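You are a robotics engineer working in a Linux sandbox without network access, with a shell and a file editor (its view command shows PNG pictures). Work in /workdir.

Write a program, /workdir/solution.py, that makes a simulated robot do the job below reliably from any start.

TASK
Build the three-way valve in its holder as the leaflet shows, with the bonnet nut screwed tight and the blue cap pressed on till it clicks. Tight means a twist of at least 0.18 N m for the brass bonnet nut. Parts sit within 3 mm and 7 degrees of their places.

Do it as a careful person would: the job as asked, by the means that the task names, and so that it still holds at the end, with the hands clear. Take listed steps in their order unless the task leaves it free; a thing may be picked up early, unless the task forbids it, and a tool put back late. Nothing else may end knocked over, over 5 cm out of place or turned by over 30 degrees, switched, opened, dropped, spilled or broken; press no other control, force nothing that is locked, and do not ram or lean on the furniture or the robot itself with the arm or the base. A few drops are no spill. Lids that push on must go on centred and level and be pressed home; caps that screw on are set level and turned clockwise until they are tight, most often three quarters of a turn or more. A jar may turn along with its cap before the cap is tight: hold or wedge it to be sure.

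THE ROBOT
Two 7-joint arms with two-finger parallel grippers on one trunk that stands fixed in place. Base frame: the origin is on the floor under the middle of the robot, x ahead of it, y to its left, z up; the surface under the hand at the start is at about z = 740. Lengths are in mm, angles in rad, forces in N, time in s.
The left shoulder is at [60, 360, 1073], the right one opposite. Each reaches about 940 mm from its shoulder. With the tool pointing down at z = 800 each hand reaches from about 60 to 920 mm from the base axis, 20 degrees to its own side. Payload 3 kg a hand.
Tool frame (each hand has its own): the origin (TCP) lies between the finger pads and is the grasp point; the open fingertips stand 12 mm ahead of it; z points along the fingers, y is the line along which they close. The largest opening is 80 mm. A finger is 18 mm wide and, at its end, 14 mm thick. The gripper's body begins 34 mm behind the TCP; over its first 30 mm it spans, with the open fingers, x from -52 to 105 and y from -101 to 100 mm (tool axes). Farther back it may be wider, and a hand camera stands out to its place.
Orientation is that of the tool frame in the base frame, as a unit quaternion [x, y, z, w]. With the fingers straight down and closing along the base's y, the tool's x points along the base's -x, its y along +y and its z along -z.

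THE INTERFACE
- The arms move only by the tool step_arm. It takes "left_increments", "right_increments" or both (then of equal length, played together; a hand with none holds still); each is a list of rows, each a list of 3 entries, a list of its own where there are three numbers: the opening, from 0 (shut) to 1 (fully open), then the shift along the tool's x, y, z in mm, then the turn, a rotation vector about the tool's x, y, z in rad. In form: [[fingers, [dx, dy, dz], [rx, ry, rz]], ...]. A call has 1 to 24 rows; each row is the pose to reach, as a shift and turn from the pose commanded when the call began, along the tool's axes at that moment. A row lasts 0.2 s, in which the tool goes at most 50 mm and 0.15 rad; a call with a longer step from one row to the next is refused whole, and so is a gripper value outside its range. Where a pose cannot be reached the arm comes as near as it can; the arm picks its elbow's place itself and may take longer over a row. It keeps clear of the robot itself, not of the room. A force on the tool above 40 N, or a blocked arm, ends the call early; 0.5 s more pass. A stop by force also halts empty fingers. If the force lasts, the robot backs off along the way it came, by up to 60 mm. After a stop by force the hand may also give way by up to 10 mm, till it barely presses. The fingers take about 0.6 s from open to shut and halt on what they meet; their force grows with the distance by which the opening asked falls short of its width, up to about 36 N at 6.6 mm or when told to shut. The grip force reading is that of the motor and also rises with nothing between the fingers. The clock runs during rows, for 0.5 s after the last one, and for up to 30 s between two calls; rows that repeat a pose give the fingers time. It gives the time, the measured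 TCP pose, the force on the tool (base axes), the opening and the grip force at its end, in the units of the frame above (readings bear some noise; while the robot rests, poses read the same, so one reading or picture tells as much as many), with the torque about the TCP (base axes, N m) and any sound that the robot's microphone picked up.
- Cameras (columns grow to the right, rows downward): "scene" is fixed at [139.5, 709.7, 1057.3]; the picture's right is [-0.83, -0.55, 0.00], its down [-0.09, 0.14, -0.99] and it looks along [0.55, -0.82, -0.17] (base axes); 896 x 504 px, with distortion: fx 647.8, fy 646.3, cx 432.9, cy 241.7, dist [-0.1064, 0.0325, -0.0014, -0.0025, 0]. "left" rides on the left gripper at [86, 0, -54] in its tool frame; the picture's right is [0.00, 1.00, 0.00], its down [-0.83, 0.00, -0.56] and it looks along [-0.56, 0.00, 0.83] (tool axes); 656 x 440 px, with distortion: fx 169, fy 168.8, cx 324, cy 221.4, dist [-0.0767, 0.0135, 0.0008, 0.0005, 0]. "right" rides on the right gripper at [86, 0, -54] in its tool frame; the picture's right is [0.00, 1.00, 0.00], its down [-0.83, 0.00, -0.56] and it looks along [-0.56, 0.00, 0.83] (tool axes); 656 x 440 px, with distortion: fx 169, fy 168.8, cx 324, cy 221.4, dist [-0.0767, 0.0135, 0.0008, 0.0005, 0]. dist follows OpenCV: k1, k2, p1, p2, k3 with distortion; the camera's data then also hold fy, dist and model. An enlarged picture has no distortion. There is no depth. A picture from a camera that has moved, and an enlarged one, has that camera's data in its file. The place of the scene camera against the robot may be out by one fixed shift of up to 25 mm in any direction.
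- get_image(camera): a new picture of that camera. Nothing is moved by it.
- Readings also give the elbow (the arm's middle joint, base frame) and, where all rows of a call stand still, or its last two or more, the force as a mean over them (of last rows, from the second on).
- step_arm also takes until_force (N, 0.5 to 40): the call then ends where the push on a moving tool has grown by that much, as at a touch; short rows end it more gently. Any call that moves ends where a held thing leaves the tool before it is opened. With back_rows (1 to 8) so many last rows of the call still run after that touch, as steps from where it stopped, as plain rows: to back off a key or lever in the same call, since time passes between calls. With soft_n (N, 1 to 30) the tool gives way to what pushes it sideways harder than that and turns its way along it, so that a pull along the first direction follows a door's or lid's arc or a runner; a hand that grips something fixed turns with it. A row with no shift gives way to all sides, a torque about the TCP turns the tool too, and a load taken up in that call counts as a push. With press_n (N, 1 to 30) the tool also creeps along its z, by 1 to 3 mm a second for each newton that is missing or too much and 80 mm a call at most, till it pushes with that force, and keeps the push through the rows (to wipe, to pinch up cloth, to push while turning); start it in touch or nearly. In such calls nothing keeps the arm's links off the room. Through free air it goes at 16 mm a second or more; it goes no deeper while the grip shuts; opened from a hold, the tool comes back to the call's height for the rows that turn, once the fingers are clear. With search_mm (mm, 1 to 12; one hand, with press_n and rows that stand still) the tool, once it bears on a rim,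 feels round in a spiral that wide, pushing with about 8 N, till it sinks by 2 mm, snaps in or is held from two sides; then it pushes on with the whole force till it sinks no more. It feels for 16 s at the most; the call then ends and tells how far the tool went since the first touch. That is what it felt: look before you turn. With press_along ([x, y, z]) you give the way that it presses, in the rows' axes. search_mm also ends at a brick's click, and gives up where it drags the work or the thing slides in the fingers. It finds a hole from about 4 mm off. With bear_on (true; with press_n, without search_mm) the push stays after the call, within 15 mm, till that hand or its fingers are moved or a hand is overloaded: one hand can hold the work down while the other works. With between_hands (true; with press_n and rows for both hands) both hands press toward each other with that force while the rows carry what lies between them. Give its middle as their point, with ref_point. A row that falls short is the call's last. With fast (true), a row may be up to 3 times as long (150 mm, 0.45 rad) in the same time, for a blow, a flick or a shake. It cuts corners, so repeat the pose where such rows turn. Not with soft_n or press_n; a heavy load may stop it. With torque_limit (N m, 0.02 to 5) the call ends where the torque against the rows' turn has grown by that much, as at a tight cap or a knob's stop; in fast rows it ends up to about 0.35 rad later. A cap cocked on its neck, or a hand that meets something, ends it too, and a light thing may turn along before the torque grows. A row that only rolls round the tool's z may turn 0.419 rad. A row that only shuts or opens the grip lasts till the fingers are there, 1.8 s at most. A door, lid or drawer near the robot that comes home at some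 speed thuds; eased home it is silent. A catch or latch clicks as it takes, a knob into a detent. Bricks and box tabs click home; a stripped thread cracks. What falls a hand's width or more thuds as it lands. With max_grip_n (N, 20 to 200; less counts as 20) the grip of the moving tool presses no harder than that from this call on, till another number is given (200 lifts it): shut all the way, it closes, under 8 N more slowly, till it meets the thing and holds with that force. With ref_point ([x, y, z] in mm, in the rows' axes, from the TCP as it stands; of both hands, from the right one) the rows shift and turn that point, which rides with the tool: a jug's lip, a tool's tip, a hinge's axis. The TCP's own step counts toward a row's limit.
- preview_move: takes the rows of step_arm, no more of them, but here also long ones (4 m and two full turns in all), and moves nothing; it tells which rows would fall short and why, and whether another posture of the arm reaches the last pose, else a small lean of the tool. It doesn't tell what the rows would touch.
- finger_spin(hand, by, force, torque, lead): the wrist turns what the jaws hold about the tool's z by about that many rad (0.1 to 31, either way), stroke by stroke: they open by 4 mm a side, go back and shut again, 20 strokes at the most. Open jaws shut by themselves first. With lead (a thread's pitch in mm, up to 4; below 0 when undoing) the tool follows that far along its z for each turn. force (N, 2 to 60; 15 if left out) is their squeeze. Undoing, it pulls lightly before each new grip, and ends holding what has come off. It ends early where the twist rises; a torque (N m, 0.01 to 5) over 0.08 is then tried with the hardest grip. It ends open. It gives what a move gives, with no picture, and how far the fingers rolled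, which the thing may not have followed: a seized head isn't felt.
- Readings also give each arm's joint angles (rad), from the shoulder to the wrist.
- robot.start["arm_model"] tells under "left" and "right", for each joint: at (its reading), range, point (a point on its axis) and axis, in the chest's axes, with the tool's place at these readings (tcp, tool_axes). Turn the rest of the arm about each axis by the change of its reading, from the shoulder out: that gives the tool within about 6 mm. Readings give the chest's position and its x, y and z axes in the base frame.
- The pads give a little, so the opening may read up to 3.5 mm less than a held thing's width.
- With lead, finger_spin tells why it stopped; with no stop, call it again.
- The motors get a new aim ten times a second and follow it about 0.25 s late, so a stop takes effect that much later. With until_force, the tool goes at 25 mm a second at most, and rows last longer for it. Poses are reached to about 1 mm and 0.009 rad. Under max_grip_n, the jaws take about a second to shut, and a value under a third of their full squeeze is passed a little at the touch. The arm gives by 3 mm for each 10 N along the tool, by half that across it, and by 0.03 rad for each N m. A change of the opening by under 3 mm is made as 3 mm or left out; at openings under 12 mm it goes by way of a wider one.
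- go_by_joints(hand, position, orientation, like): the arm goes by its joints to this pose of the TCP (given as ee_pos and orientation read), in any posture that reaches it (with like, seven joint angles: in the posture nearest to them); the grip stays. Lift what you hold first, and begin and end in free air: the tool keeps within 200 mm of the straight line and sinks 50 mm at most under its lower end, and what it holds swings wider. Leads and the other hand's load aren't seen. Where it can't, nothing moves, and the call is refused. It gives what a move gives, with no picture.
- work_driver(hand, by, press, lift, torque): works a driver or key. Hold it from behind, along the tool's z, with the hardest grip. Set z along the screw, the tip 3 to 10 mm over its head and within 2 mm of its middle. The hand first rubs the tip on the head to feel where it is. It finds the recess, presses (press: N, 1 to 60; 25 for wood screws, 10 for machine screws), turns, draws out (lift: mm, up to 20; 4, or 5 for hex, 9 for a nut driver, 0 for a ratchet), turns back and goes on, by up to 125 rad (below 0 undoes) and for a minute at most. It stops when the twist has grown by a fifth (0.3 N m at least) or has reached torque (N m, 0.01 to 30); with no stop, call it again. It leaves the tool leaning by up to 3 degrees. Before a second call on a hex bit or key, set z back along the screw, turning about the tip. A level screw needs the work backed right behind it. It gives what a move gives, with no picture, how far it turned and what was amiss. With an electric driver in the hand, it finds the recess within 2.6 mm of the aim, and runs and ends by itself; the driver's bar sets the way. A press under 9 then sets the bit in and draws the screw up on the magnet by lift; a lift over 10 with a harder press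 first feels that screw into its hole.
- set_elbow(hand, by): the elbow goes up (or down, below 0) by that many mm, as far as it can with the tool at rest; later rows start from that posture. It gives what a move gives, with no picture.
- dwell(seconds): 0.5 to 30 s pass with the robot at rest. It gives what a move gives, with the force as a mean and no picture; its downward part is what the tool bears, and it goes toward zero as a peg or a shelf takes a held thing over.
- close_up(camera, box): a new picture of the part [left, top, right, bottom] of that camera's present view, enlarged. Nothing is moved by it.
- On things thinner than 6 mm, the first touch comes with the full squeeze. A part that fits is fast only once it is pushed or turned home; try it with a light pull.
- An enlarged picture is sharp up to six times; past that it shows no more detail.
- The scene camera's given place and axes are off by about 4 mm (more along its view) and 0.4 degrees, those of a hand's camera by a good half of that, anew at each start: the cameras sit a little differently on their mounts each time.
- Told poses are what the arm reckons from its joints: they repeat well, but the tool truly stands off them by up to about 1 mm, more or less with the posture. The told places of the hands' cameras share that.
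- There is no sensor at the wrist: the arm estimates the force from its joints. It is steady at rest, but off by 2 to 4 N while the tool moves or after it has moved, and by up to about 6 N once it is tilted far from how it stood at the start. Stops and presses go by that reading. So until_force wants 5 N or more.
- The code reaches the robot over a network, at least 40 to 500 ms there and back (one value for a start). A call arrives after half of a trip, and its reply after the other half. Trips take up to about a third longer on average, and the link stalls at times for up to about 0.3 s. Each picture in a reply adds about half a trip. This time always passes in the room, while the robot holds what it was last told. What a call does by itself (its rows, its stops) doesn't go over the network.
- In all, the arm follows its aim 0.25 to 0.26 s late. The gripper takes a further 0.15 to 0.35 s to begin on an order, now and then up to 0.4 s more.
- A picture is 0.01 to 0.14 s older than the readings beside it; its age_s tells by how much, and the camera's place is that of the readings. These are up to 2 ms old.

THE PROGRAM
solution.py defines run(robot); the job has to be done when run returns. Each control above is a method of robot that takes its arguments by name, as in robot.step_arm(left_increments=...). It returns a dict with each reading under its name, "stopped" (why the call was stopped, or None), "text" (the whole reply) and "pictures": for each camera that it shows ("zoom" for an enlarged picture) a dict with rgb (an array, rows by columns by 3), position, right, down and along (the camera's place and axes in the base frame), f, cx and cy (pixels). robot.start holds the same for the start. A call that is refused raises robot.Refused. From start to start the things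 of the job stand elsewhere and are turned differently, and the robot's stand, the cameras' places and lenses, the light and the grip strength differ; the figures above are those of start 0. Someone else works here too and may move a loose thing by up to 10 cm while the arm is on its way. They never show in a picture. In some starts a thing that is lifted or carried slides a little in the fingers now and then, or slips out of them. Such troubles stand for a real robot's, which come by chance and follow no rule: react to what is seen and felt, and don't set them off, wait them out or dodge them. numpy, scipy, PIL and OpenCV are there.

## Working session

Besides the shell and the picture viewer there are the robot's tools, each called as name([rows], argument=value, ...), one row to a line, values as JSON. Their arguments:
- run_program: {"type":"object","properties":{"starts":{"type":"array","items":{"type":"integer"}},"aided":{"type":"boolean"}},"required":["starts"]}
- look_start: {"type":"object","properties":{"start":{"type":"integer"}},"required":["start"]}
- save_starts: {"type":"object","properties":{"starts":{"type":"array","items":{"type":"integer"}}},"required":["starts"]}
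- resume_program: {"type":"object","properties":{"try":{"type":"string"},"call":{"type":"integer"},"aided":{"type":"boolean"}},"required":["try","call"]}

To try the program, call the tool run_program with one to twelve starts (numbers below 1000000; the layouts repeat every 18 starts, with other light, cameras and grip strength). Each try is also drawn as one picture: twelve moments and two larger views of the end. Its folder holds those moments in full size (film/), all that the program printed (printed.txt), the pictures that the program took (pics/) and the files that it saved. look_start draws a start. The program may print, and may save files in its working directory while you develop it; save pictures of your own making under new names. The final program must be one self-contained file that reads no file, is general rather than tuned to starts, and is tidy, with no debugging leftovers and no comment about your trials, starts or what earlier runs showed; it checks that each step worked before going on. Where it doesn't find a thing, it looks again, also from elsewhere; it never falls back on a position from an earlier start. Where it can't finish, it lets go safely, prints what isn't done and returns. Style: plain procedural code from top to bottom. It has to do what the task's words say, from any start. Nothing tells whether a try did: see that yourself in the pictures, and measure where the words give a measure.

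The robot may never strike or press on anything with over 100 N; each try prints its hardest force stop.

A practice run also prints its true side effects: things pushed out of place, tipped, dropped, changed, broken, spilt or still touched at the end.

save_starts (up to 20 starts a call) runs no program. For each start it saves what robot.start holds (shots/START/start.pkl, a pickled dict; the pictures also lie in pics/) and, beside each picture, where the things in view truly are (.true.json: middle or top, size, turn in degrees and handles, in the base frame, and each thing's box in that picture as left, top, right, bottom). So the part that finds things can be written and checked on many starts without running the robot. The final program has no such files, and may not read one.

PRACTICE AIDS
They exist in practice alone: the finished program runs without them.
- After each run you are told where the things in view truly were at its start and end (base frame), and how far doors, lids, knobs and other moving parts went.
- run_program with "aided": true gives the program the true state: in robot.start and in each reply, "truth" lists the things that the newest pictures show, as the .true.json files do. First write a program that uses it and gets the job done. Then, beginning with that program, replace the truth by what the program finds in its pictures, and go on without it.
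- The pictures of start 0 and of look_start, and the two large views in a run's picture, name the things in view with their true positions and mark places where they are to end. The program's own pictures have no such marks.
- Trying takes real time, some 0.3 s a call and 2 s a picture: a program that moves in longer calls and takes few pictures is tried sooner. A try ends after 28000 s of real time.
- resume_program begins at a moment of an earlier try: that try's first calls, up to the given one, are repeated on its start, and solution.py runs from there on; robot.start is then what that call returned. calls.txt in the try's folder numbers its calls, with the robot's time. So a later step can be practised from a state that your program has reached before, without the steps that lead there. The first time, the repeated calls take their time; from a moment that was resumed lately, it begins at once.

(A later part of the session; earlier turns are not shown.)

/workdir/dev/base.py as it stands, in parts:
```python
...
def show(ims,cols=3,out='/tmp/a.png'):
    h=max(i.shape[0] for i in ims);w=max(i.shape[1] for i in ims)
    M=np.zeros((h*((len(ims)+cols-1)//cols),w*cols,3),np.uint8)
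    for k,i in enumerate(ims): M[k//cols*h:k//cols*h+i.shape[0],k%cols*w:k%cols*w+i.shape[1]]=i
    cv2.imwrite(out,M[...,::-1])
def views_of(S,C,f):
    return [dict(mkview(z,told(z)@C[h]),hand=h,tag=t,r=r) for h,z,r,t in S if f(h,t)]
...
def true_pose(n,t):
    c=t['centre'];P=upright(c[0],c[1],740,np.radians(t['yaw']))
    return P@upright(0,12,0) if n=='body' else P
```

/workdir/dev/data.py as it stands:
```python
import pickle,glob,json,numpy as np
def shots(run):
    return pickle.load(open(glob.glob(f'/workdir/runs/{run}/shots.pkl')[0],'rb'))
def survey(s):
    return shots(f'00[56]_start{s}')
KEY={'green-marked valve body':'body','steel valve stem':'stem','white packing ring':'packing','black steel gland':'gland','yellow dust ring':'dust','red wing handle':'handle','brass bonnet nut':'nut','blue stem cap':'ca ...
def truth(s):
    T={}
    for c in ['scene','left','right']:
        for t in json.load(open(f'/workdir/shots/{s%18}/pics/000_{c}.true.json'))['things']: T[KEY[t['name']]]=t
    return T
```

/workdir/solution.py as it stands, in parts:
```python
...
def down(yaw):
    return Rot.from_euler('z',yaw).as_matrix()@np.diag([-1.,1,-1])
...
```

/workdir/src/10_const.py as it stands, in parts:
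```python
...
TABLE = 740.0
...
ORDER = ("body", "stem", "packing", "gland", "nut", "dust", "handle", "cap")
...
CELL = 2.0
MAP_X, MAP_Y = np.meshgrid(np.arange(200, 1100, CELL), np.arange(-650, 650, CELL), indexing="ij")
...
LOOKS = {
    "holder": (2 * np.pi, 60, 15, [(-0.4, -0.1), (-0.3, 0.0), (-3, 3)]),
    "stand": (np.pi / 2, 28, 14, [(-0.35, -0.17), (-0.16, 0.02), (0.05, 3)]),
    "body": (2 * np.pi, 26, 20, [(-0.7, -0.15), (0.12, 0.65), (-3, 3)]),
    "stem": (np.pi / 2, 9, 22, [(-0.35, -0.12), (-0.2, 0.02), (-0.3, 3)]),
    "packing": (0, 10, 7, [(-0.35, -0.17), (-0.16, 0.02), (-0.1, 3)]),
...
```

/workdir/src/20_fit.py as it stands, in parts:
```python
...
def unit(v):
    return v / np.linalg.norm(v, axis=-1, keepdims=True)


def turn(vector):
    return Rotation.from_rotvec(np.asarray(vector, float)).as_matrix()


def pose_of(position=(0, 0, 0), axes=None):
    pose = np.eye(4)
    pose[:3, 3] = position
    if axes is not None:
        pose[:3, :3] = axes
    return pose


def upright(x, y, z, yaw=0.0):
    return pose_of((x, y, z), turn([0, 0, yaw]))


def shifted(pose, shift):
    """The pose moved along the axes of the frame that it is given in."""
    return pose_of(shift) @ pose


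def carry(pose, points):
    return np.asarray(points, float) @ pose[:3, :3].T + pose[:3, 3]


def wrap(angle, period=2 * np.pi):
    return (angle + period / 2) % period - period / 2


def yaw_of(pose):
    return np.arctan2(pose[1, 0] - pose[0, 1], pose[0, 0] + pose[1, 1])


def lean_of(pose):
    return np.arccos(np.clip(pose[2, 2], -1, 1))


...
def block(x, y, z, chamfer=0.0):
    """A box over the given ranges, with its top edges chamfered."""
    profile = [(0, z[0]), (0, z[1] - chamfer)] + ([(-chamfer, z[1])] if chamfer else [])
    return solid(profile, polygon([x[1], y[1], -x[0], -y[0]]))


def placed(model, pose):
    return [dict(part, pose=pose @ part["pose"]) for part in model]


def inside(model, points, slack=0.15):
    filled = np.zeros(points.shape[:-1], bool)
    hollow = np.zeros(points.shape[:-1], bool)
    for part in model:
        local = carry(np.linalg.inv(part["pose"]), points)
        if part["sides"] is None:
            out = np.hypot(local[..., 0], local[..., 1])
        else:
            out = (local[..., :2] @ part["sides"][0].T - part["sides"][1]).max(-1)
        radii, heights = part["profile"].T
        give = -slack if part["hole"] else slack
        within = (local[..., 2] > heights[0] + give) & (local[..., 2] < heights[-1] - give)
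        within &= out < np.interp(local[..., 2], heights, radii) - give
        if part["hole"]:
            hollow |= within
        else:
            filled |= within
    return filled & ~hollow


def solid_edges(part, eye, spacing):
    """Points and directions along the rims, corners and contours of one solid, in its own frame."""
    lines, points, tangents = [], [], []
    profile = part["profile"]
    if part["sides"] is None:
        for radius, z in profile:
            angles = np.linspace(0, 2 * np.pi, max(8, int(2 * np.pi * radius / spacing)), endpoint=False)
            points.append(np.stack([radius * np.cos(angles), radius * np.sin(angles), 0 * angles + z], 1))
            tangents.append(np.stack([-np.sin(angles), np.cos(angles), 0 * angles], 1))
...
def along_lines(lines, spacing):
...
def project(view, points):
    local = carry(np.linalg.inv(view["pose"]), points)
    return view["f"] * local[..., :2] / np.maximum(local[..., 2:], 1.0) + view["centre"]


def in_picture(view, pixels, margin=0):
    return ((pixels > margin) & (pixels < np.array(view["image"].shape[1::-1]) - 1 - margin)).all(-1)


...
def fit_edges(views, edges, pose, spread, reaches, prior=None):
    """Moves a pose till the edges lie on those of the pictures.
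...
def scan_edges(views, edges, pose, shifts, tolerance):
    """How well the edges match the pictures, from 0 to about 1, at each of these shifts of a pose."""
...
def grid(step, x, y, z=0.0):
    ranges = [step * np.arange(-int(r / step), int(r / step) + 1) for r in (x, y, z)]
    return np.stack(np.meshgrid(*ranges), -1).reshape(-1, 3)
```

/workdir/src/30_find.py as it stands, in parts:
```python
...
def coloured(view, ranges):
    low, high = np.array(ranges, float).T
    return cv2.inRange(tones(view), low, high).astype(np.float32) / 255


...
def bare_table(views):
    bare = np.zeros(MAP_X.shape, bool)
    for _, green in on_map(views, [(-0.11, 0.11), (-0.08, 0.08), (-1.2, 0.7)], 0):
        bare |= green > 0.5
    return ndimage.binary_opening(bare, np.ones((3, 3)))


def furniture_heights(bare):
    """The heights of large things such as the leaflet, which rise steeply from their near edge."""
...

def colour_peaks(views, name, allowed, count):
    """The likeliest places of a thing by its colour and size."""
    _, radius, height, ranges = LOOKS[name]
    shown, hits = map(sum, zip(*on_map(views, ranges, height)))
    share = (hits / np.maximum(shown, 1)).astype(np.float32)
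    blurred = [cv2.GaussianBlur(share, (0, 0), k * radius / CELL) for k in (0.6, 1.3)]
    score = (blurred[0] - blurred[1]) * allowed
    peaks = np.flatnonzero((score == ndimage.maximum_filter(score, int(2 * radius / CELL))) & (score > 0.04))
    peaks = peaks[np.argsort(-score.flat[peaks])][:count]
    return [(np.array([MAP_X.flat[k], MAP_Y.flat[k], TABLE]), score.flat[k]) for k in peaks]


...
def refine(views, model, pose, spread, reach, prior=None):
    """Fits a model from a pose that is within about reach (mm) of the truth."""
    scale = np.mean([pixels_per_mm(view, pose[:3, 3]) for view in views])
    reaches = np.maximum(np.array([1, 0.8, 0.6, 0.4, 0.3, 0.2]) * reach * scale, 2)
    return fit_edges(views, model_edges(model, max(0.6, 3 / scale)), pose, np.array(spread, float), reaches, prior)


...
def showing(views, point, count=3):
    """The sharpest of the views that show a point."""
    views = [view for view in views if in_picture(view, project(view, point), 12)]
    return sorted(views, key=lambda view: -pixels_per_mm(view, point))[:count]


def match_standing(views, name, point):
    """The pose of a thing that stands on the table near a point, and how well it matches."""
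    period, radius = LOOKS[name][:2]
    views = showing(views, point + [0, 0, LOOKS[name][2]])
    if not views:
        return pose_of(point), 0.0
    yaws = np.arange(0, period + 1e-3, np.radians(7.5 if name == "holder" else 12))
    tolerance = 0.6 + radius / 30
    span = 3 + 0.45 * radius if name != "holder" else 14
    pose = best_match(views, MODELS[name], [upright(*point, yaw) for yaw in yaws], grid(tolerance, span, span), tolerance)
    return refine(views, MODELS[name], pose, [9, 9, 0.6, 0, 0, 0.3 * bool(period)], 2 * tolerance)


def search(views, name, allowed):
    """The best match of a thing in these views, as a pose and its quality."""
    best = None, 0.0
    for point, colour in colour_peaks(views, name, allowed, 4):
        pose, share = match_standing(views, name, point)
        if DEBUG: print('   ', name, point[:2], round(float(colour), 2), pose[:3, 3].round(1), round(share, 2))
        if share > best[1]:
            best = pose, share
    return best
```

```bash
cd /workdir && python3 - <<'EOF'
import re
p='src/20_fit.py';s=open(p).read()
old=s[s.index('def inside('):s.index('def solid_edges')]
new='''def inside(model, points, slack=0.15):
    flat = points.reshape(-1, 3).T.astype(np.float32)
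    filled, hollow = np.zeros((2, flat.shape[1]), bool)
    for part in model:
        back = np.linalg.inv(part["pose"]).astype(np.float32)
        radii, heights = part["profile"].T
        give = -slack if part["hole"] else slack
        z = back[2, :3] @ flat + back[2, 3]
        level = np.flatnonzero((z > heights[0] + give) & (z < heights[-1] - give))
        across = back[:2, :3] @ flat[:, level] + back[:2, 3:]
        if part["sides"] is None:
            out = np.sqrt((across * across).sum(0))
        else:
            out = (part["sides"][0] @ across - part["sides"][1][:, None]).max(0, initial=-99)
        (hollow if part["hole"] else filled)[level[out < np.interp(z[level], heights, radii) - give]] = True
    return (filled & ~hollow).reshape(points.shape[:-1])


'''
s=s.replace(old,new);open(p,'w').write(s)
p='src/30_find.py';s=open(p).read()
s=s.replace('''def colour_peaks(''','''def open_table(bare, furniture):
    """The cells where loose things can be."""
    closed = cv2.morphologyEx(bare.astype(np.uint8), cv2.MORPH_CLOSE, np.ones((25, 25), np.uint8))
    return ndimage.binary_fill_holes(closed) & (furniture == 0)


def colour_peaks(''')
s=s.replace('''        if share > best[1]:
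            best = pose, share
''','''        if share > best[1]:
            best = pose, share
        if share > 0.45:
            break
''')
s=s.replace('''    yaws = np.arange(0, period + 1e-3, np.radians(7.5 if name == "holder" else 12))''','''    yaws = np.arange(0, period + 1e-3, np.radians(10))''')
open(p,'w').write(s)
EOF
cd dev && sed -i 's/allowed=(Hh==0).*/allowed=open_table(bare,Hh)/' s1.py && (OMP_NUM_THREADS=1 OPENBLAS_NUM_THREADS=1 python3 s1.py 0 1 2 3 4 5 6 7 8 > /tmp/o1 &  OMP_NUM_THREADS=1 OPENBLAS_NUM_THREADS=1 python3 s1.py 9 10 11 12 13 14 15 16 17 >/tmp/o2; wait; cat /tmp/o1 /tmp/o2)
```

```text
0 hold 0.76 [650.  -79.3 739.5] -90.0 stan 0.83 0.8/0 body 0.61 0.5/-0 nut 0.43 1.2/1 hand 0.77 2.1/-0 dust 0.60 1.2/-0 cap 0.89 0.3/0 glan 0.76 1.0/0 pack 0.49 0.9/0 stem 0.60 1.1/5 t12
1 hold 0.48 [699.1  20.7 742.2] -90.1 stan 0.67 1.2/0 body 0.49 1.0/4 nut 0.49 1.9/-2 hand 0.49 2.6/0 dust 0.41 2.0/-0 cap 0.60 1.9/-0 glan 0.57 2.8/0 pack 0.35 842.6/0 !!! stem 0.45 2.3/4 t15
2 hold 0.63 [550.3 -80.4 740.1] -89.9 stan 0.86 1.0/0 body 0.68 0.3/0 nut 0.94 0.8/-0 hand 0.68 1.4/1 dust 0.64 1.6/-0 cap 0.89 1.5/-0 glan 0.81 0.3/0 pack 0.71 1.2/0 stem 0.64 1.2/9 t11
3 hold 0.57 [ 649.6 -129.4  742. ] -90.2 stan 0.58 1.3/-0 body 0.52 2.0/-6 nut 0.59 2.3/0 hand 0.42 3.3/-3 !!! dust 0.82 2.2/0 cap 0.65 2.3/-0 glan 0.59 1.2/-0 pack 0.60 2.9/-0 stem 0.57 2.4/3 t11
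4 hold 0.68 [649.5  18.7 739.4] -90.1 stan 0.79 1.6/-0 body 0.70 1.5/0 nut 0.71 1.3/-0 hand 0.51 1.0/0 dust 0.64 1.0/0 cap 0.70 0.9/-0 glan 0.75 2.1/-0 pack 0.22 673.5/0 !!! stem 0.68 1.8/-8 t13
5 hold 0.71 [ 650.  -129.4  739.5] -89.9 stan 0.71 1.3/0 body 0.56 1.2/-1 nut 0.55 2.0/0 hand 0.47 0.7/-1 dust 0.58 0.9/-0 cap 0.86 0.9/0 glan 0.55 0.4/0 pack 0.57 0.8/-0 stem 0.53 0.7/-4 t12
6 hold 0.70 [550.7 -81.2 740. ] -89.9 stan 0.79 1.7/0 body 0.62 1.3/-93 nut 0.69 1.8/0 hand 0.47 1.6/-0 dust 0.56 1.4/0 cap 0.63 2.4/-0 glan 0.82 1.7/-0 pack 0.57 1.6/0 stem 0.50 2.0/-2 t20
7 hold 0.67 [599.5  70.2 738.8] -89.9 stan 0.83 1.0/0 body 0.54 0.5/-2 nut 0.52 0.7/0 hand 0.59 0.8/-1 dust 0.57 1.4/0 cap 0.73 1.0/-0 glan 0.78 0.8/-0 pack 0.58 1.7/0 stem 0.74 1.1/1 t19
8 hold 0.77 [549.9 -30.2 740.5] -90.0 stan 0.79 0.2/0 body 0.72 0.4/0 nut 0.65 0.2/0 hand 0.55 0.5/1 dust 0.77 0.8/0 cap 0.95 0.7/-0 glan 0.77 0.6/0 pack 0.72 0.4/-0 stem 0.66 1.0/-0 t19
9 hold 0.74 [650.9 -80.7 739.3] -90.1 stan 0.88 1.8/-0 body 0.52 2.0/-2 nut 0.59 2.3/-1 hand 0.67 0.9/0 dust 0.58 0.5/0 cap 0.66 2.8/-0 glan 0.57 2.3/-0 pack 0.51 2.3/0 stem 0.58 2.1/-1 t13
10 hold 0.65 [547.6  19.4 739.5] -90.0 stan 0.77 2.1/0 body 0.62 1.7/-0 nut 0.66 1.5/-0 hand 0.59 0.9/-1 dust 0.74 1.0/0 cap 0.92 1.1/0 glan 0.83 1.5/-0 pack 0.29 552.9/0 !!! stem 0.75 0.4/-1 t11
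11 hold 0.69 [549.4 -28.8 740.4] -90.0 stan 0.75 0.8/-0 body 0.60 0.8/0 nut 0.72 2.0/-0 hand 0.53 0.9/1 dust 0.70 0.9/0 cap 0.95 1.3/-0 glan 0.79 1.1/0 pack 0.51 0.8/0 stem 0.62 0.9/-7 t11
12 hold 0.64 [547.5  19.9 740.2] -89.7 stan 0.78 0.7/-0 body 0.69 0.6/0 nut 0.89 2.3/-0 hand 0.42 2.2/-4 dust 0.62 2.3/-0 cap 0.51 0.1/0 glan 0.65 2.4/-0 pack 0.17 655.6/0 !!! stem 0.68 1.0/-3 t14
13 hold 0.67 [598.1 -30.8 738.6] -89.7 stan 0.75 2.9/0 body 0.67 2.9/-0 nut 0.73 2.2/1 hand 0.51 1.3/1 dust 0.72 1.4/0 cap 0.74 2.2/0 glan 0.86 2.1/-0 pack 0.52 2.3/-0 stem 0.65 2.6/-2 t10
14 hold 0.75 [650.  -29.3 740.3] -90.0 stan 0.76 0.4/-0 body 0.66 0.7/-0 nut 0.62 0.3/-1 hand 0.56 1.2/1 dust 0.62 1.1/0 cap 0.62 0.8/-0 glan 0.69 0.7/0 pack 0.52 0.6/0 stem 0.61 0.4/1 t10
15 hold 0.72 [699.5  20.7 740.5] -90.0 stan 0.75 2.2/-0 body 0.59 1.7/-1 nut 0.63 2.5/1 hand 0.36 0.6/-2 dust 0.66 1.6/-0 cap 0.71 0.5/-0 glan 0.55 1.8/-0 pack 0.26 919.7/0 !!! stem 0.55 1.4/-0 t12
16 hold 0.60 [698.7 -30.2 740.4] -90.0 stan 0.78 1.0/0 body 0.69 1.5/-0 nut 0.54 1.5/0 hand 0.47 0.9/5 dust 0.83 2.1/-0 cap 0.67 1.5/0 glan 0.51 2.1/0 pack 0.50 1.2/-0 stem 0.67 0.3/2 t17
17 hold 0.80 [650.2 -81.  739.4] -90.0 stan 0.89 0.6/0 body 0.64 1.2/-0 nut 0.77 0.7/-1 hand 0.61 1.1/-0 dust 0.81 0.7/0 cap 0.69 1.4/0 glan 0.82 0.6/0 pack 0.63 1.1/-0 stem 0.19 643.5/-6 !!! t16
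```

View /tmp/a.png

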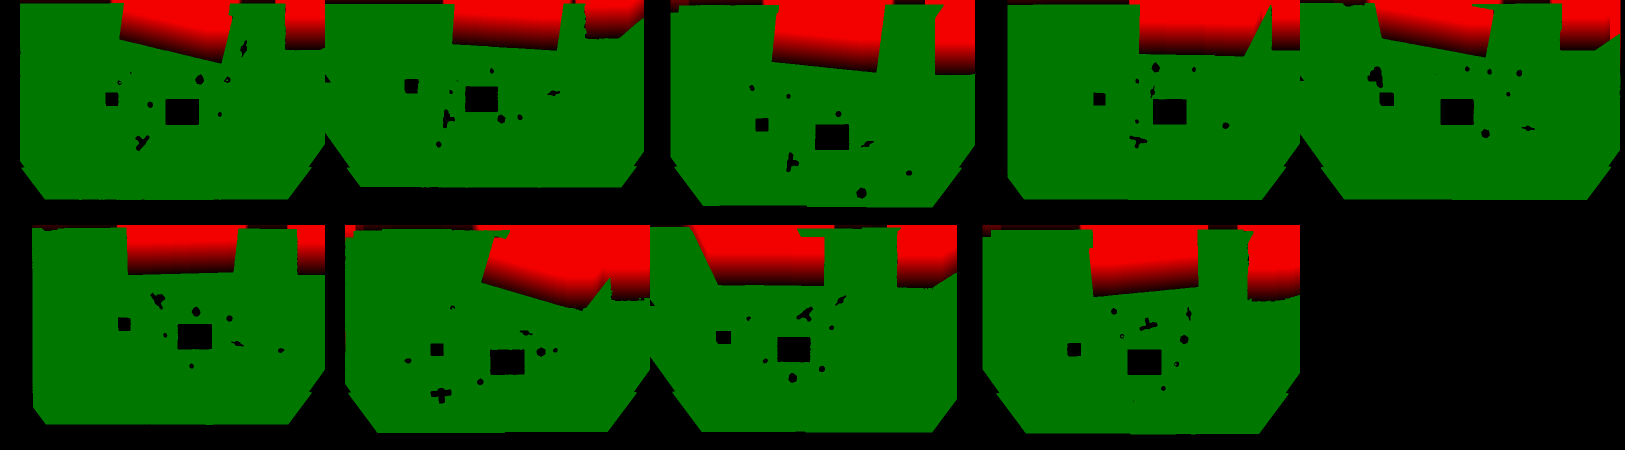

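```bash
cd /workdir/dev && python3 s1.py 4 17 | grep -E "pack|stem"; python3 -c "
from base import *
CAL=pickle.load(open('cal.pkl','rb'))
ims=[]
for s,n in [(4,'packing'),(17,'stem'),(1,'packing'),(10,'packing')]:
    V=views_of(survey(s),CAL[s],lambda h,t:t[0]=='survey');P=true_pose(n,truth(s)[n])
    for v in showing(V,P[:3,3],2):
        u=project(v,P[:3,3]+[0,0,10]);c=lambda im:cv2.resize(cv2.getRectSubPix(im,(80,80),tuple(map(float,u))),None,fx=3,fy=3).astype(np.uint8)
        ims+=[c(v['rgb']),c(np.dstack([coloured(v,LOOKS[n][3])*255]*3).astype(np.uint8))]
show(ims,8)
"
```

```text
    packing [ 542. -650.] 0.39 [ 542. -650.  740.] 0.0
    packing [ 830. -650.] 0.38 [ 825.6 -647.   740. ] 0.21
    packing [ 578. -650.] 0.38 [ 576.2 -645.7  740. ] 0.22
    packing [ 748. -650.] 0.38 [ 748. -650.  740.] 0.0
    stem [1056.  444.] 0.42 [1056.  444.  740.] 0.0
    stem [1050.  648.] 0.4 [1050.  648.  740.] 0.0
    stem [790. 104.] 0.38 [792.  104.5 740.1] 0.68
4 hold 0.68 [649.5  18.7 739.4] -90.1 stan 0.79 1.6/-0 body 0.70 1.5/0 nut 0.71 1.3/-0 hand 0.51 1.0/0 dust 0.64 1.0/0 cap 0.70 0.9/-0 glan 0.75 2.1/-0 pack 0.22 673.5/0 !!! stem 0.68 1.8/-8 t22
    packing [670. 570.] 0.34 [671.7 570.4 740. ] 0.26
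    packing [1076.  406.] 0.32 [1076.  406.  740.] 0.0
    packing [710. 570.] 0.32 [702.7 570.8 740. ] 0.33
    packing [642. 164.] 0.3 [642.  163.9 739.8] 0.63
    stem [1056. -480.] 0.47 [1056. -480.  740.] 0.0
    stem [482. 550.] 0.36 [475.3 549.9 740. ] 0.19
    stem [1060.  378.] 0.34 [1060.  378.  740.] 0.0
    stem [ 302. -470.] 0.33 [ 298.4 -463.   740. ] 0.06
17 hold 0.80 [650.2 -81.  739.4] -90.0 stan 0.89 0.6/0 body 0.64 1.2/-0 nut 0.77 0.7/-1 hand 0.61 1.1/-0 dust 0.81 0.7/0 cap 0.69 1.4/0 glan 0.82 0.6/0 pack 0.63 1.1/-0 stem 0.19 643.5/-6 !!! t12
```

View /tmp/a.png

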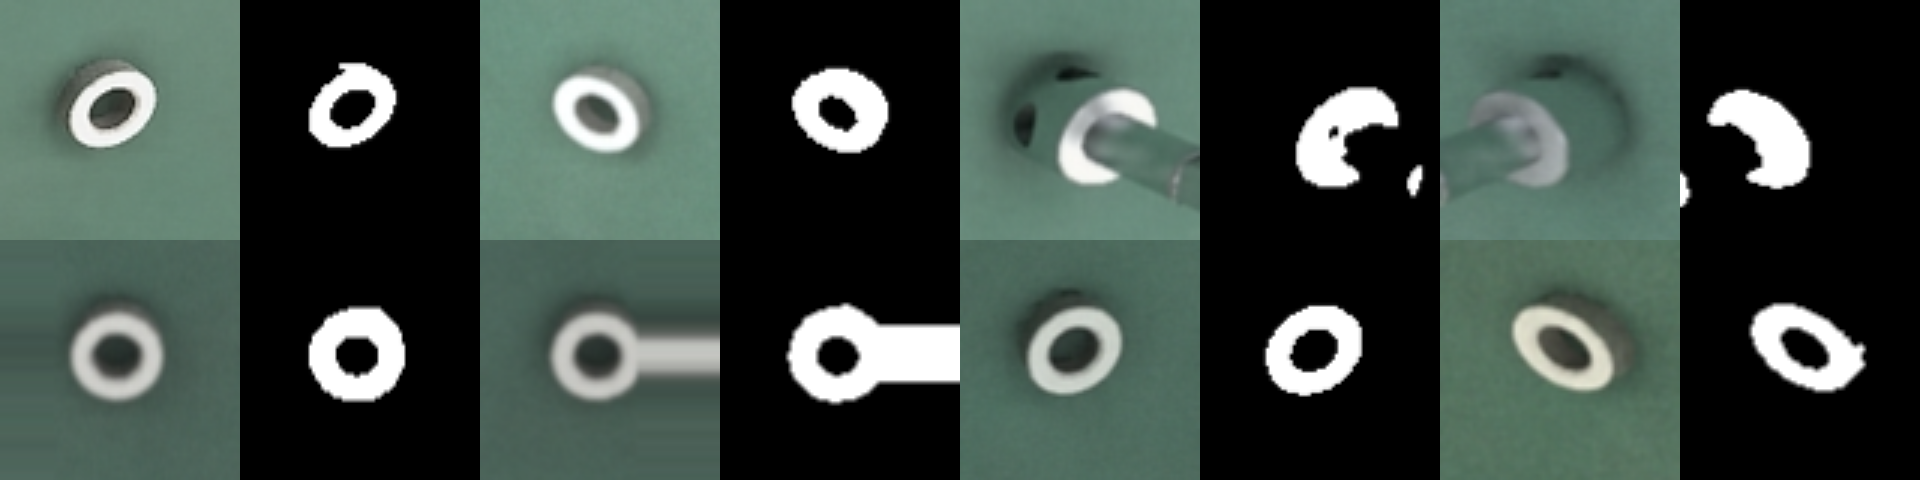

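```bash
cd /workdir && python3 - <<'EOF'
p='src/30_find.py';s=open(p).read()
s=s.replace('''    closed = cv2.morphologyEx(bare.astype(np.uint8), cv2.MORPH_CLOSE, np.ones((25, 25), np.uint8))
    return ndimage.binary_fill_holes(closed) & (furniture == 0)
''','''    closed = ndimage.minimum_filter(ndimage.maximum_filter(bare, 25), 25, mode="constant")
    return ndimage.minimum_filter(ndimage.binary_fill_holes(closed) & (furniture == 0), 9)
''')
s=s.replace("colour_peaks(views, name, allowed, 4)","colour_peaks(views, name, allowed, 6)")
open(p,'w').write(s)
EOF
cd dev; export OMP_NUM_THREADS=1 OPENBLAS_NUM_THREADS=1; (python3 s1.py 0 1 2 3 4 5 6 7 8 > /tmp/o1 &  python3 s1.py 9 10 11 12 13 14 15 16 17 >/tmp/o2; wait; cat /tmp/o1 /tmp/o2 | grep '!!!'); python3 -c "
import pickle,numpy as np
np.set_printoptions(precision=3,suppress=True)
for s in (0,1,2):
  d=pickle.load(open(f'/workdir/shots/{s}/start.pkl','rb'))
  print({k:v for k,v in d.items() if k not in('pictures','text','truth','arm_model')})
print(d['arm_model']['right'])
"
```

```text
3 hold 0.57 [ 649.6 -129.4  742. ] -90.2 stan 0.58 1.3/-0 body 0.52 2.0/-6 nut 0.59 2.3/0 hand 0.42 3.3/-3 !!! dust 0.82 2.2/0 cap 0.65 2.3/-0 glan 0.59 1.2/-0 pack 0.60 2.9/-0 stem 0.57 2.4/3 t15
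{'stopped': None, 't': 0.0, 'left_ee_pos': [640.6, 257.3, 1092.8], 'left_orientation': [0.0, 1.0, 0.0, 0.0], 'left_ft_force': [0.0, 0.0, 0.0], 'left_moment': [0.0, 0.0, 0.0], 'left_width': 80.0, 'left_gripper_force': 0.1, 'left_joint angles': [0.112, 0.11, 0.066, 1.873, -0.009, 1.159, 0.182], 'left_elbow': [174.9, 341.9, 1378.0], 'right_ee_pos': [510.2, -257.1, 994.7], 'right_orientation': [0.0, 1.0, 0.0, 0.0], 'right_ft_force': [0.0, 0.0, 0.0], 'right_moment': [0.0, 0.0, 0.0], 'right_width': 80.0, 'right_gripper_force': 0.1, 'right_joint angles': [0.122, -0.154, 0.101, 2.459, 0.021, 0.836, 0.209], 'right_elbow': [91.0, -348.1, 1398.0], 'chest position': [0.0, -0.1, 1072.9], 'chest axes': [[1.0, 0.0, 0.0], [0.0, 1.0, 0.0], [0.0, 0.0, 1.0]]}
{'stopped': None, 't': 0.0, 'left_ee_pos': [610.9, 246.2, 1071.6], 'left_orientation': [0.0, 1.0, 0.0, 0.0], 'left_ft_force': [0.0, 0.0, 0.0], 'left_moment': [0.0, 0.0, 0.0], 'left_width': 80.2, 'left_gripper_force': 0.0, 'left_joint angles': [0.101, 0.044, 0.103, 2.012, -0.005, 1.084, 0.208], 'left_elbow': [155.1, 342.0, 1384.9], 'right_ee_pos': [562.0, -184.7, 996.0], 'right_orientation': [0.0, 1.0, 0.0, 0.0], 'right_ft_force': [0.0, 0.0, 0.0], 'right_moment': [0.0, 0.0, 0.0], 'right_width': 80.2, 'right_gripper_force': 0.2, 'right_joint angles': [0.25, 0.042, 0.087, 2.224, -0.003, 0.876, 0.339], 'right_elbow': [151.0, -328.9, 1385.1], 'chest position': [0.1, 0.1, 1073.2], 'chest axes': [[1.0, -0.0002, 0.0], [0.0002, 1.0, 0.0], [0.0, 0.0, 1.0]]}
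{'stopped': None, 't': 0.0, 'left_ee_pos': [566.1, 135.7, 1078.5], 'left_orientation': [0.0, 1.0, 0.0, 0.0], 'left_ft_force': [0.0, 0.0, 0.0], 'left_moment': [0.0, 0.0, 0.0], 'left_width': 79.9, 'left_gripper_force': 0.0, 'left_joint angles': [0.321, 0.012, 0.096, 2.033, -0.002, 1.096, 0.419], 'left_elbow': [139.0, 324.8, 1387.9], 'right_ee_pos': [487.4, -252.0, 1086.8], 'right_orientation': [0.0, 1.0, 0.0, 0.0], 'right_ft_force': [0.0, 0.0, 0.0], 'right_moment': [0.0, 0.0, 0.0], 'right_width': 79.9, 'right_gripper_force': 0.1, 'right_joint angles': [0.11, -0.337, 0.127, 2.388, 0.047, 1.091, 0.209], 'right_elbow': [32.0, -353.0, 1398.0], 'chest position': [0.0, -0.1, 1073.0], 'chest axes': [[1.0, -0.0002, 0.0], [0.0002, 1.0, 0.0], [0.0, 0.0, 1.0]]}
{'at': [0.11065, -0.3372, 0.12758, 2.38674, 0.04747, 1.09031, 0.20909], 'range': [[-2.86234, 2.86234], [-1.72788, 1.72788], [-2.86234, 2.86234], [0.10472, 3.03687], [-2.86234, 2.86234], [-0.57596, 3.12414], [-3.64774, 2.07694]], 'point': [[60.0, -360.0, 0.0], [60.0, -360.0, 0.0], [-43.9, -371.5, 298.2], [31.7, -352.6, 325.3], [401.2, -270.2, 220.7], [401.2, -270.2, 220.7], [487.3, -252.0, 113.7]], 'axis': [[0.0, 0.0, 1.0], [-0.1103, 0.9939, 0.0], [-0.3288, -0.0365, 0.9437], [-0.2287, 0.9726, -0.0421], [0.8673, 0.1839, -0.4626], [-0.2075, 0.9782, -0.0001], [-0.0004, -0.0001, -1.0]], 'slides': [False, False, False, False, False, False, False], 'tcp': [487.2, -252.0, 13.7], 'tool_axes': [[-1.0, 0.0, 0.0004], [0.0, 1.0, -0.0001], [-0.0004, -0.0001, -1.0]]}
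```

```bash
cd /workdir && cat >> src/10_const.py <<'EOF'

HANDS = ("left", "right")
SIDE = {"left": 1, "right": -1}
DOWN = np.diag([-1.0, 1.0, -1.0])
REACH = 700.0
TRAVEL_HEIGHT = TABLE + 215

# The hand camera: its place and pitch in the tool frame, and the lens of its full picture.
CAMERA_PLACE, CAMERA_PITCH = (85.3, 0, -55), np.radians(34.25)
LENS_F, LENS_CENTRE, LENS_BEND, PICTURE = 169.0, np.array([324, 221.4]), (-0.0767, 0.0135), np.array([656, 440])
SURVEY_BOXES = ([130, 0, 330, 135], [318, 0, 518, 135], [130, 130, 330, 265], [318, 130, 518, 265])

# Edges of a fingertip in the tool frame, with y counted outward from the pad's face.
FINGER_LINES = np.array([[[7.24, 1.5, 10.37], [7.39, 8.0, 10.42]], [[8.68, 9.43, -5.2], [8.56, 9.48, 9.01]],
                         [[8.63, 14.37, -4.51], [8.55, 14.34, 8.02]], [[-8.62, 0.79, -5.91], [-8.67, 7.29, -6.06]],
                         [[8.0, 8.04, -6.22], [-8.0, 8.03, -6.25]]])

# For each part: the height of the grasp point over its foot, its width there, and the turns of the hand against
# the part that give a good grip (None for any).
GRIPS = {
    "body": (43.0, 28.0, np.radians(np.arange(30, 360, 60))),
    "stem": (67.5, 7.0, np.radians(np.arange(0, 360, 90))),
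    "packing": (13.2, 19.2, None),
    "gland": (16.5, 26.0, None),
    "nut": (21.0, 34.0, np.radians(np.arange(30, 360, 60))),
    "dust": (13.2, 24.0, None),
    "handle": (13.2, 21.2, np.radians([0, 15, -15, 180, 195, 165])),
    "cap": (13.2, 18.0, None),
}
EOF
cat > src/40_robot.py <<'EOF'
# ---------------------------------------------------------------- moving

class Trouble(Exception):
    """Something that keeps the job from going on."""


def tool_pose(position, yaw, tilt=0.0):
    """The hand pointing down; at yaw 0 its camera is toward the robot, and a tilt above 0 lowers the camera."""
    return pose_of(position, turn([0, 0, yaw]) @ DOWN @ turn([0, -tilt, 0]))


def tool_yaw(pose):
    return np.arctan2(-pose[0, 1], pose[1, 1])


def shoulder(hand):
    return np.array([60.0, 360.0 * SIDE[hand], 1073.0])


def bearing(hand, pose):
    x, y, _ = carry(pose, [0, 0, -100]) - shoulder(hand)
    return np.arctan2(y, x)


def wrist_turn(hand, pose):
    """How far the last joint stands from the middle of its range."""
    return wrap(tool_yaw(pose) - bearing(hand, pose) + SIDE[hand] * np.pi / 4)


def stretch(hand, pose):
    """The distance from the shoulder to the wrist."""
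    flange = carry(pose, [0, 0, -207]) - shoulder(hand)
    outward = unit(flange - (flange @ pose[:3, 2]) * pose[:3, 2])
    return np.linalg.norm(flange - 88 * outward)


def reachable(hand, pose):
    return 230 < stretch(hand, pose) < REACH and abs(wrist_turn(hand, pose)) < 2.55


def measured(rig, hand):
    reading = rig["reading"]
    return pose_of(reading[hand + "_ee_pos"], Rotation.from_quat(reading[hand + "_orientation"]).as_matrix())


def width(rig, hand):
    return rig["reading"][hand + "_width"]


def play(rig, hand, poses, **options):
    """Leads a hand through the poses, a row for each. Returns why it was stopped, or None."""
    for first in range(0, len(poses), 24):
        back = np.linalg.inv(rig["aim"][hand])
        steps = [back @ pose for pose in poses[first:first + 24]]
        rows = [[rig["opening"][hand] / 80, step[:3, 3].tolist(),
                 Rotation.from_matrix(step[:3, :3]).as_rotvec().tolist()] for step in steps]
        reading = rig["reading"] = rig["robot"].step_arm(**{hand + "_increments": rows}, **options)
        rig["aim"][hand] = rig["aim"][hand] @ steps[-1]
        if DEBUG: log_move(rig, hand, options)
        if reading["stopped"] or "press_n" in options or "out of reach" in reading["text"]:
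            rig["aim"][hand] = measured(rig, hand)
            return reading["stopped"] or ("out of reach" if "out of reach" in reading["text"] else None)
    return None


def path(hand, start, end, step):
    """Poses along a straight line, turning the way round that the wrist allows."""
    swing = wrist_turn(hand, end) + bearing(hand, end) - wrist_turn(hand, start) - bearing(hand, start)
    rest = Rotation.from_matrix(turn([0, 0, -swing]) @ end[:3, :3] @ start[:3, :3].T).as_rotvec()
    shift = end[:3, 3] - start[:3, 3]
    count = int(max(np.linalg.norm(shift) / step, (abs(swing) + np.linalg.norm(rest)) / 0.14)) + 1
    return [pose_of(start[:3, 3] + k * shift, turn([0, 0, k * swing]) @ turn(k * rest) @ start[:3, :3])
            for k in np.arange(1, count + 1) / count]


def move(rig, hand, *stations, step=35.0, settle=2):
    """Moves a hand through free air by way of these poses."""
    poses = [rig["aim"][hand]]
    for station in stations:
        poses += path(hand, poses[-1], station, step)
    stopped = play(rig, hand, poses[1:] + poses[-1:] * settle)
    if stopped:
        raise Trouble(f"the {hand} arm was stopped on its way ({stopped})")


def feel(rig, hand, target, force, step=2.0):
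    """Moves a hand slowly till it gets there or touches something. Tells whether it touched."""
    return play(rig, hand, path(hand, rig["aim"][hand], target, step), until_force=force) is not None


def at_height(pose, z):
    return shifted(pose, [0, 0, z - pose[2, 3]])


def travel(rig, hand, target):
    """Goes up, across and down."""
    start = rig["aim"][hand]
    if np.linalg.norm((target - start)[:2, 3]) < 25 and np.trace(start[:3, :3].T @ target[:3, :3]) > 2.9:
        return move(rig, hand, target)
    height = max(TRAVEL_HEIGHT, target[2, 3])
    move(rig, hand, at_height(start, max(height, start[2, 3])), at_height(target, height), target)


def set_opening(rig, hand, opening, **options):
    rig["opening"][hand] = float(opening)
    play(rig, hand, [rig["aim"][hand]] * 3, **options)


def park(rig, hand):
    home = tool_pose([400, 400 * SIDE[hand], 1000], 0)
    if np.linalg.norm(rig["aim"][hand][:3, 3] - home[:3, 3]) > 20:
        travel(rig, hand, home)


def take_turn(rig, hand):
    """Gets the other arm out of the way."""
    park(rig, HANDS[hand == "left"])


# ---------------------------------------------------------------- looking

def camera_mount():
    c, s = np.cos(CAMERA_PITCH), np.sin(CAMERA_PITCH)
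    return pose_of(CAMERA_PLACE, np.array([[0, 1, 0], [-c, 0, -s], [-s, 0, c]]).T)


def finger_model(opening):
    """The fingers in the tool frame, a little larger than they are."""
    return [block((-x, x), sorted(side * (opening / 2 + np.array(y))), z) for side in (-1, 1)
            for x, y, z in ((9.3, (-0.2, 15), (-8, 12.3)), (11, (3, 28), (-40, -8)))]


def picture(rig, hand, box):
    """An enlarged picture as a view. It also tells where the hand is more finely than the readings do."""
    shot = rig["robot"].close_up(camera=hand, box=[float(edge) for edge in box])["pictures"]["zoom"]
    axes = Rotation.from_matrix(np.stack([shot["right"], shot["down"], shot["along"]], 1)).as_matrix()
    tool = rig["aim"][hand] = pose_of(shot["position"], axes) @ np.linalg.inv(camera_mount())
    view = {"pose": tool @ rig["mount"][hand], "f": shot["f"], "centre": np.array([shot["cx"], shot["cy"]]),
            "image": cv2.GaussianBlur(shot["rgb"].astype(np.float32), (0, 0), 0.7), "fields": {},
            "tool": tool, "width": width(rig, hand), "covers": [placed(finger_model(width(rig, hand)), tool)]}
    if DEBUG: log_view(rig, hand, view, shot)
    return view


def look_at(rig, hand, point, radius):
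    """A view that takes in a ball about a point."""
    local = carry(np.linalg.inv(rig["aim"][hand] @ rig["mount"][hand]), point)
    ball = local + radius * unit(grid(1, 1, 1, 1) + 1e-9)
    flat = ball[:, :2] / np.maximum(ball[:, 2:], 20)
    square = np.minimum((flat ** 2).sum(1, keepdims=True), 4)
    pixels = LENS_F * flat * (1 + LENS_BEND[0] * square + LENS_BEND[1] * square ** 2) + LENS_CENTRE
    size = PICTURE * np.clip((np.ptp(pixels, axis=0) / PICTURE).max(), 1 / 6, 0.6)
    corner = np.clip((pixels.min(0) + pixels.max(0) - size) / 2, 0, PICTURE - size)
    return picture(rig, hand, [*corner, *(corner + size)])


def finger_edges(view, pose):
    lines = np.concatenate([(FINGER_LINES + [0, view["width"] / 2, 0]) * [1, side, 1] for side in (-1, 1)])
    points, tangents = along_lines(lines, 0.6)
    shown = in_picture(view, project(view, carry(pose, points)), 3)
    return points[shown], tangents[shown]


def calibrate(rig, hand):
    """Finds how a hand's camera sits on its mount from the pictures of its fingers."""
    views = []
    for opening, columns in ((8, [324]), (80, [235, 413])):
        set_opening(rig, hand, opening)
        set_opening(rig, hand, opening)
        views += [dict(picture(rig, hand, [u - 55, 252, u + 55, 326]), pose=camera_mount()) for u in columns]
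    shifts = grid(0.8, 10, 6, 12)
    scores = scan_edges(views, finger_edges, np.eye(4), shifts, 0.5)
    fits = []
    for _ in range(4):
        best = shifts[scores.argmax()]
        scores[np.linalg.norm(shifts - best, axis=1) < 2.5] = -1
        fits.append(fit_edges(views, finger_edges, pose_of(best), np.array([9, 9, 9, 0.003, 0.003, 0.003]),
                              [8, 6, 4, 3, 2, 2]))
    fingers, share = max(fits, key=lambda fit: fit[1])
    if DEBUG: print('calib', hand, fingers[:3, 3].round(1), round(share, 2))
    rig["mount"][hand] = np.linalg.inv(fingers) @ camera_mount()
    return share > 0.6
EOF
cat > src/50_plan.py <<'EOF'
# ---------------------------------------------------------------- keeping track of the table

def cells_near(point, radius):
    return np.hypot(MAP_X - point[0], MAP_Y - point[1]) < radius


def heights_of(name, pose):
    """The map of a thing's heights over the table."""
    heights = np.zeros(MAP_X.shape)
    near = cells_near(pose[:3, 3], 95)
    levels = np.arange(1, max(pose[2, 3] - TABLE, 0) + 85, 2.0)
    points = np.stack(np.broadcast_arrays(MAP_X[near, None], MAP_Y[near, None], TABLE + levels), -1)
    filled = inside(placed([part for part in MODELS[name] if not part["hole"]], pose), points, -1.0)
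    heights[near] = (filled * (levels + 1)).max(1)
    return heights


def note(rig, name, pose):
    """Remembers where a thing is; None for one that is in the hand or lost."""
    rig["poses"].pop(name, None)
    rig["heights"].pop(name, None)
    if pose is not None:
        rig["poses"][name], rig["heights"][name] = pose, heights_of(name, pose)


def obstacles(rig, but=None):
    return np.max([rig["furniture"]] + [heights for name, heights in rig["heights"].items() if name != but], 0)


def survey(rig, names, offset=(0, 0)):
    """Looks over the whole table with both hands and notes where these things are."""
    views = []
    for hand in HANDS:
        for x, z in ((750, 1030), (480, 1000)):
            move(rig, hand, tool_pose([x + offset[0], 210 * SIDE[hand] + offset[1], z], 0), settle=3)
            views += [picture(rig, hand, box) for box in SURVEY_BOXES]
    bare = bare_table(views)
    rig["furniture"] = furniture_heights(bare)
    rig["table"] = open_table(bare, rig["furniture"])
    for name in names:
        note(rig, name, None)
    for name in sorted(names, key=lambda name: -LOOKS[name][1]):
        pose, share = search(views, name, rig["table"] & (obstacles(rig) == 0))
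        if DEBUG: print('survey', name, None if pose is None else pose[:3, 3].round(1), round(share, 2))
        if share > 0.3:
            note(rig, name, pose)


# ---------------------------------------------------------------- choosing a grasp

def hand_points(opening):
    """Points on the underside of the fingers, the gripper's body and its camera."""
    boxes = [((-10, 10), side * (opening / 2 + np.array(y)), (z, z)) for side in (-1, 1)
             for y, z in (((0, 15), 12), ((0, 28), -10))]
    boxes += [((-52, 52), (-101, 101), (-34, -34)), ((-52, -52), (-101, 101), (-100, -34)),
              ((52, 98), (-24, 24), (-46, -46)), ((112, 112), (-24, 24), (-75, -66))]
    ranges = [[np.linspace(low, high, int(abs(high - low) / 4) + 1) for low, high in box] for box in boxes]
    return np.vstack([np.stack(np.meshgrid(*axes), -1).reshape(-1, 3) for axes in ranges])


def margins(heights):
    """The obstacles grown by more and more, each with the margin that this gives."""
    return [(margin, ndimage.maximum_filter(heights, 2 * int(margin / CELL) + 1)) for margin in (2, 6, 12, 20)]


def clearance(grown, points):
    """By about how many mm these points keep off the obstacles."""
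    cells = np.round((points[:, :2] - [MAP_X[0, 0], MAP_Y[0, 0]]) / CELL).astype(int)
    cells = tuple(np.clip(cells, 0, np.array(MAP_X.shape) - 1).T)
    kept = 0
    for margin, heights in grown:
        below = heights[cells]
        if (points[:, 2] - TABLE < below + np.where(below > 0, 3 + margin / 4, 0.3)).any():
            break
        kept = margin
    return kept


def grasp_poses(name, pose, tilts):
    height, _, turns = GRIPS[name]
    yaws = np.radians(np.arange(0, 360, 10)) if turns is None else yaw_of(pose) + turns
    for tilt in tilts:
        lift = max(0.0, 12 * np.cos(tilt) + 8.5 * abs(np.sin(tilt)) + 1.2 - height)
        for yaw in yaws:
            yield tool_pose(carry(pose, [0, 0, height + lift]), yaw, tilt)


def choose_grasp(rig, name, pose, tilts, usable):
    """The best hand, tool pose and opening for taking a part; usable(hand, grasp) tells if it serves later on."""
    grown = margins(obstacles(rig, name))
    best, best_cost = None, np.inf
    for spare in (22, 11):
        opening = GRIPS[name][1] + spare
        points = hand_points(opening)
        for grasp in grasp_poses(name, pose, tilts):
            hands = [hand for hand in HANDS if reachable(hand, grasp) and usable(hand, grasp)]
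            room = clearance(grown, carry(grasp, points)) if hands else 0
            for hand in hands * (room > 0):
                cost = (60 / room + (22 - spare) / 4 + abs(wrap(tool_yaw(grasp) - bearing(hand, grasp)))
                        + max(stretch(hand, grasp) - 640, 0) / 20 + 6 * np.arccos(min(-grasp[2, 2], 1)))
                if cost < best_cost:
                    best, best_cost = (hand, grasp, opening), cost
    return best
EOF
cat > dev/debug.py <<'EOF'
import pickle, time
DEBUG = True
LOG = []
np.set_printoptions(precision=2, suppress=True, linewidth=200)
def log_move(rig, hand, options):
    r = rig["reading"]
    if options or r["stopped"] or 'reach' in r['text'] or 'sound' in r['text'].lower():
        print('  t%.0f' % r['t'], hand[0], options, r[hand + '_ee_pos'], 'F', r[hand + '_ft_force'], 'w', r[hand + '_width'], r[hand + '_gripper_force'], 'STOP' if r['stopped'] else '', r['stopped'] or '', {k: v for k, v in r.items() if 'sound' in k} or '')
def log_view(rig, hand, view, shot):
    view['id'] = len(LOG)
    LOG.append(dict(hand=hand, rgb=shot['rgb'], f=view['f'], centre=view['centre'], pose=view['pose'], tool=view['tool'], width=view['width'], t=rig['reading']['t'], tag=rig.get('tag'), poses=dict(rig['poses'])))
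def dump(rig):
    pickle.dump(dict(views=LOG, rig={k: v for k, v in rig.items() if k in ('mount', 'poses', 'aim', 'opening', 'built', 'furniture', 'table')}), open('log.pkl', 'wb'))
def brief(P):
    return '%s yaw %.1f lean %.1f' % (P[:3, 3].round(1), np.degrees(yaw_of(P)), np.degrees(lean_of(P)))
EOF
cat > dev/e1.py <<'EOF'
def run(robot):
    rig = {"robot": robot, "reading": robot.start, "mount": {h: camera_mount() for h in HANDS}, "poses": {}, "heights": {},
           "opening": {h: 80.0 for h in HANDS}}
    rig["aim"] = {h: measured(rig, h) for h in HANDS}
    try:
        job(rig)
    finally:
        dump(rig)
SEAT = dict(body=30, stem=45, packing=82, gland=78, nut=78, dust=93, handle=101, cap=112)
def job(rig):
    for h in HANDS: calibrate(rig, h)
    survey(rig, LOOKS)
    H = rig['poses']['holder']
    top = 45
    for name in ORDER:
        P = rig['poses'][name]
        goal = H @ upright(0, 0, SEAT[name])
        usable = lambda h, g: GRIPS[name][2] is None or name == 'nut' or reachable(h, goal @ np.linalg.inv(P) @ g)
        hand, grasp, opening = choose_grasp(rig, name, P, [0], usable)
        take_turn(rig, hand)
        rig['opening'][hand] = opening + 20
        travel(rig, hand, shifted(grasp, [0, 0, 55]))
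        rig['tag'] = (name, 'table')
        v = look_at(rig, hand, P[:3, 3] + [0, 0, GRIPS[name][0] / 2], 50)
        Q, q = refine([v], MODELS[name], P, [9, 9, .3, 0, 0, .3 * bool(LOOKS[name][0])], 3)
        print(name, hand, 'table', brief(Q), q)
        grasp = Q @ np.linalg.inv(P) @ grasp
        rig['opening'][hand] = opening
        move(rig, hand, shifted(grasp, [0, 0, 20]))
        feel(rig, hand, grasp, 8, 4)
        set_opening(rig, hand, 0, max_grip_n=200)
        rig['tag'] = (name, 'gripped')
        v = look_at(rig, hand, Q[:3, 3] + [0, 0, GRIPS[name][0] / 2], 50)
        held = np.linalg.inv(v['tool']) @ Q
        note(rig, name, None)
        if name in ('body', 'stem', 'handle'):
            G = goal @ np.linalg.inv(held)
            G = tool_pose(G[:3, 3], tool_yaw(G))
        else:
            G = tool_pose(goal[:3, 3] + [0, 0, GRIPS[name][0]], 0)
        gap = 20 + top - SEAT[name]
        travel(rig, hand, shifted(G, [0, 0, gap + 10]))
        rig['tag'] = (name, 'held')
        v = look_at(rig, hand, carry(rig['aim'][hand] @ held, [0, 0, GRIPS[name][0] / 2]), 50 if name in ('body', 'stem') else 25)
        Q, q = refine([v], MODELS[name], v['tool'] @ held, [2, 2, .5, .02, .02, .1 * bool(LOOKS[name][0])], 2)
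        print(name, 'held before', (held[:3, 3]).round(2), end=' ')
        held = np.linalg.inv(v['tool']) @ Q
        print('after', held[:3, 3].round(2), brief(Q), q)
        rig['tag'] = (name, 'holder')
        v = look_at(rig, hand, H[:3, 3] + [0, 0, 50], 85)
        v['covers'].append(placed(MODELS[name], Q))
        H, q = refine([v], MODELS['holder'], H, [9, 9, 1, 0.003, 0.003, .05], 3)
        print('holder', brief(H), q)
        goal = H @ upright(0, 0, SEAT[name])
        G = shifted(v['tool'], goal[:3, 3] - Q[:3, 3])
        if name in ('body', 'stem', 'handle'):
            G = goal @ np.linalg.inv(held)
            if name != 'body': G = tool_pose(G[:3, 3], tool_yaw(G))
        move(rig, hand, shifted(G, [0, 0, gap - 16]))
        feel(rig, hand, shifted(G, [0, 0, 0 if name == 'packing' else -20]), 6)
        rig['tag'] = (name, 'down')
        v = look_at(rig, hand, H[:3, 3] + [0, 0, SEAT[name] + 10], 45)
        print(name, 'down at', (np.linalg.inv(H) @ v['tool'] @ held)[:3, 3].round(2))
        if name == 'nut':
            for k in range(3):
                r = rig['reading'] = rig['robot'].finger_spin(hand=hand, by=12, force=20, torque=0.35, lead=1.5)
                print(r['text']); rig['aim'][hand] = measured(rig, hand)
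                rig['tag'] = (name, 'spun')
                look_at(rig, hand, H[:3, 3] + [0, 0, SEAT[name] + 10], 45)
                if 'twist' in r['text']: break
        if name == 'cap':
            feel(rig, hand, shifted(rig['aim'][hand], [0, 0, -15]), 25, 1.0)
            print(rig['reading']['text'])
        set_opening(rig, hand, GRIPS[name][1] + 14)
        top = 81 if name == 'body' else 124
        move(rig, hand, at_height(rig['aim'][hand], TABLE + top + 25))
        set_opening(rig, hand, 70)
        rig['tag'] = (name, 'after')
        look_at(rig, hand, H[:3, 3] + [0, 0, 60], 85)
        look_at(rig, hand, H[:3, 3] + [0, 0, top - 20], 40)
        move(rig, hand, tool_pose(H[:3, 3] + [-60, 0, top + 5], 0, 0.3) if top>100 else rig['aim'][hand])
        look_at(rig, hand, H[:3, 3] + [0, 0, top - 25], 45)
        move(rig, hand, shifted(rig['aim'][hand],[0,0,60]))
    for h in HANDS: park(rig, h)
EOF
cat > dev/mk.sh <<'EOF'
#!/bin/bash
# usage: mk.sh extra.py  -> dev build
cd /workdir; (for f in src/[1-8]*.py dev/debug.py "$@"; do cat $f; echo; echo; done) > solution.py; python3 -m py_compile solution.py
EOF
chmod +x dev/mk.sh; dev/mk.sh dev/e1.py; cd dev; python3 -c "
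from base import *
print(tool_pose([0,0,0],0,0.3)[:3,:3], carry(tool_pose([0,0,0],0,0.3),[85,0,-55]))"
```

```text
[[-0.955  0.     0.296]
 [ 0.     1.     0.   ]
 [-0.296  0.    -0.955]] [-97.457   0.     27.424]
```

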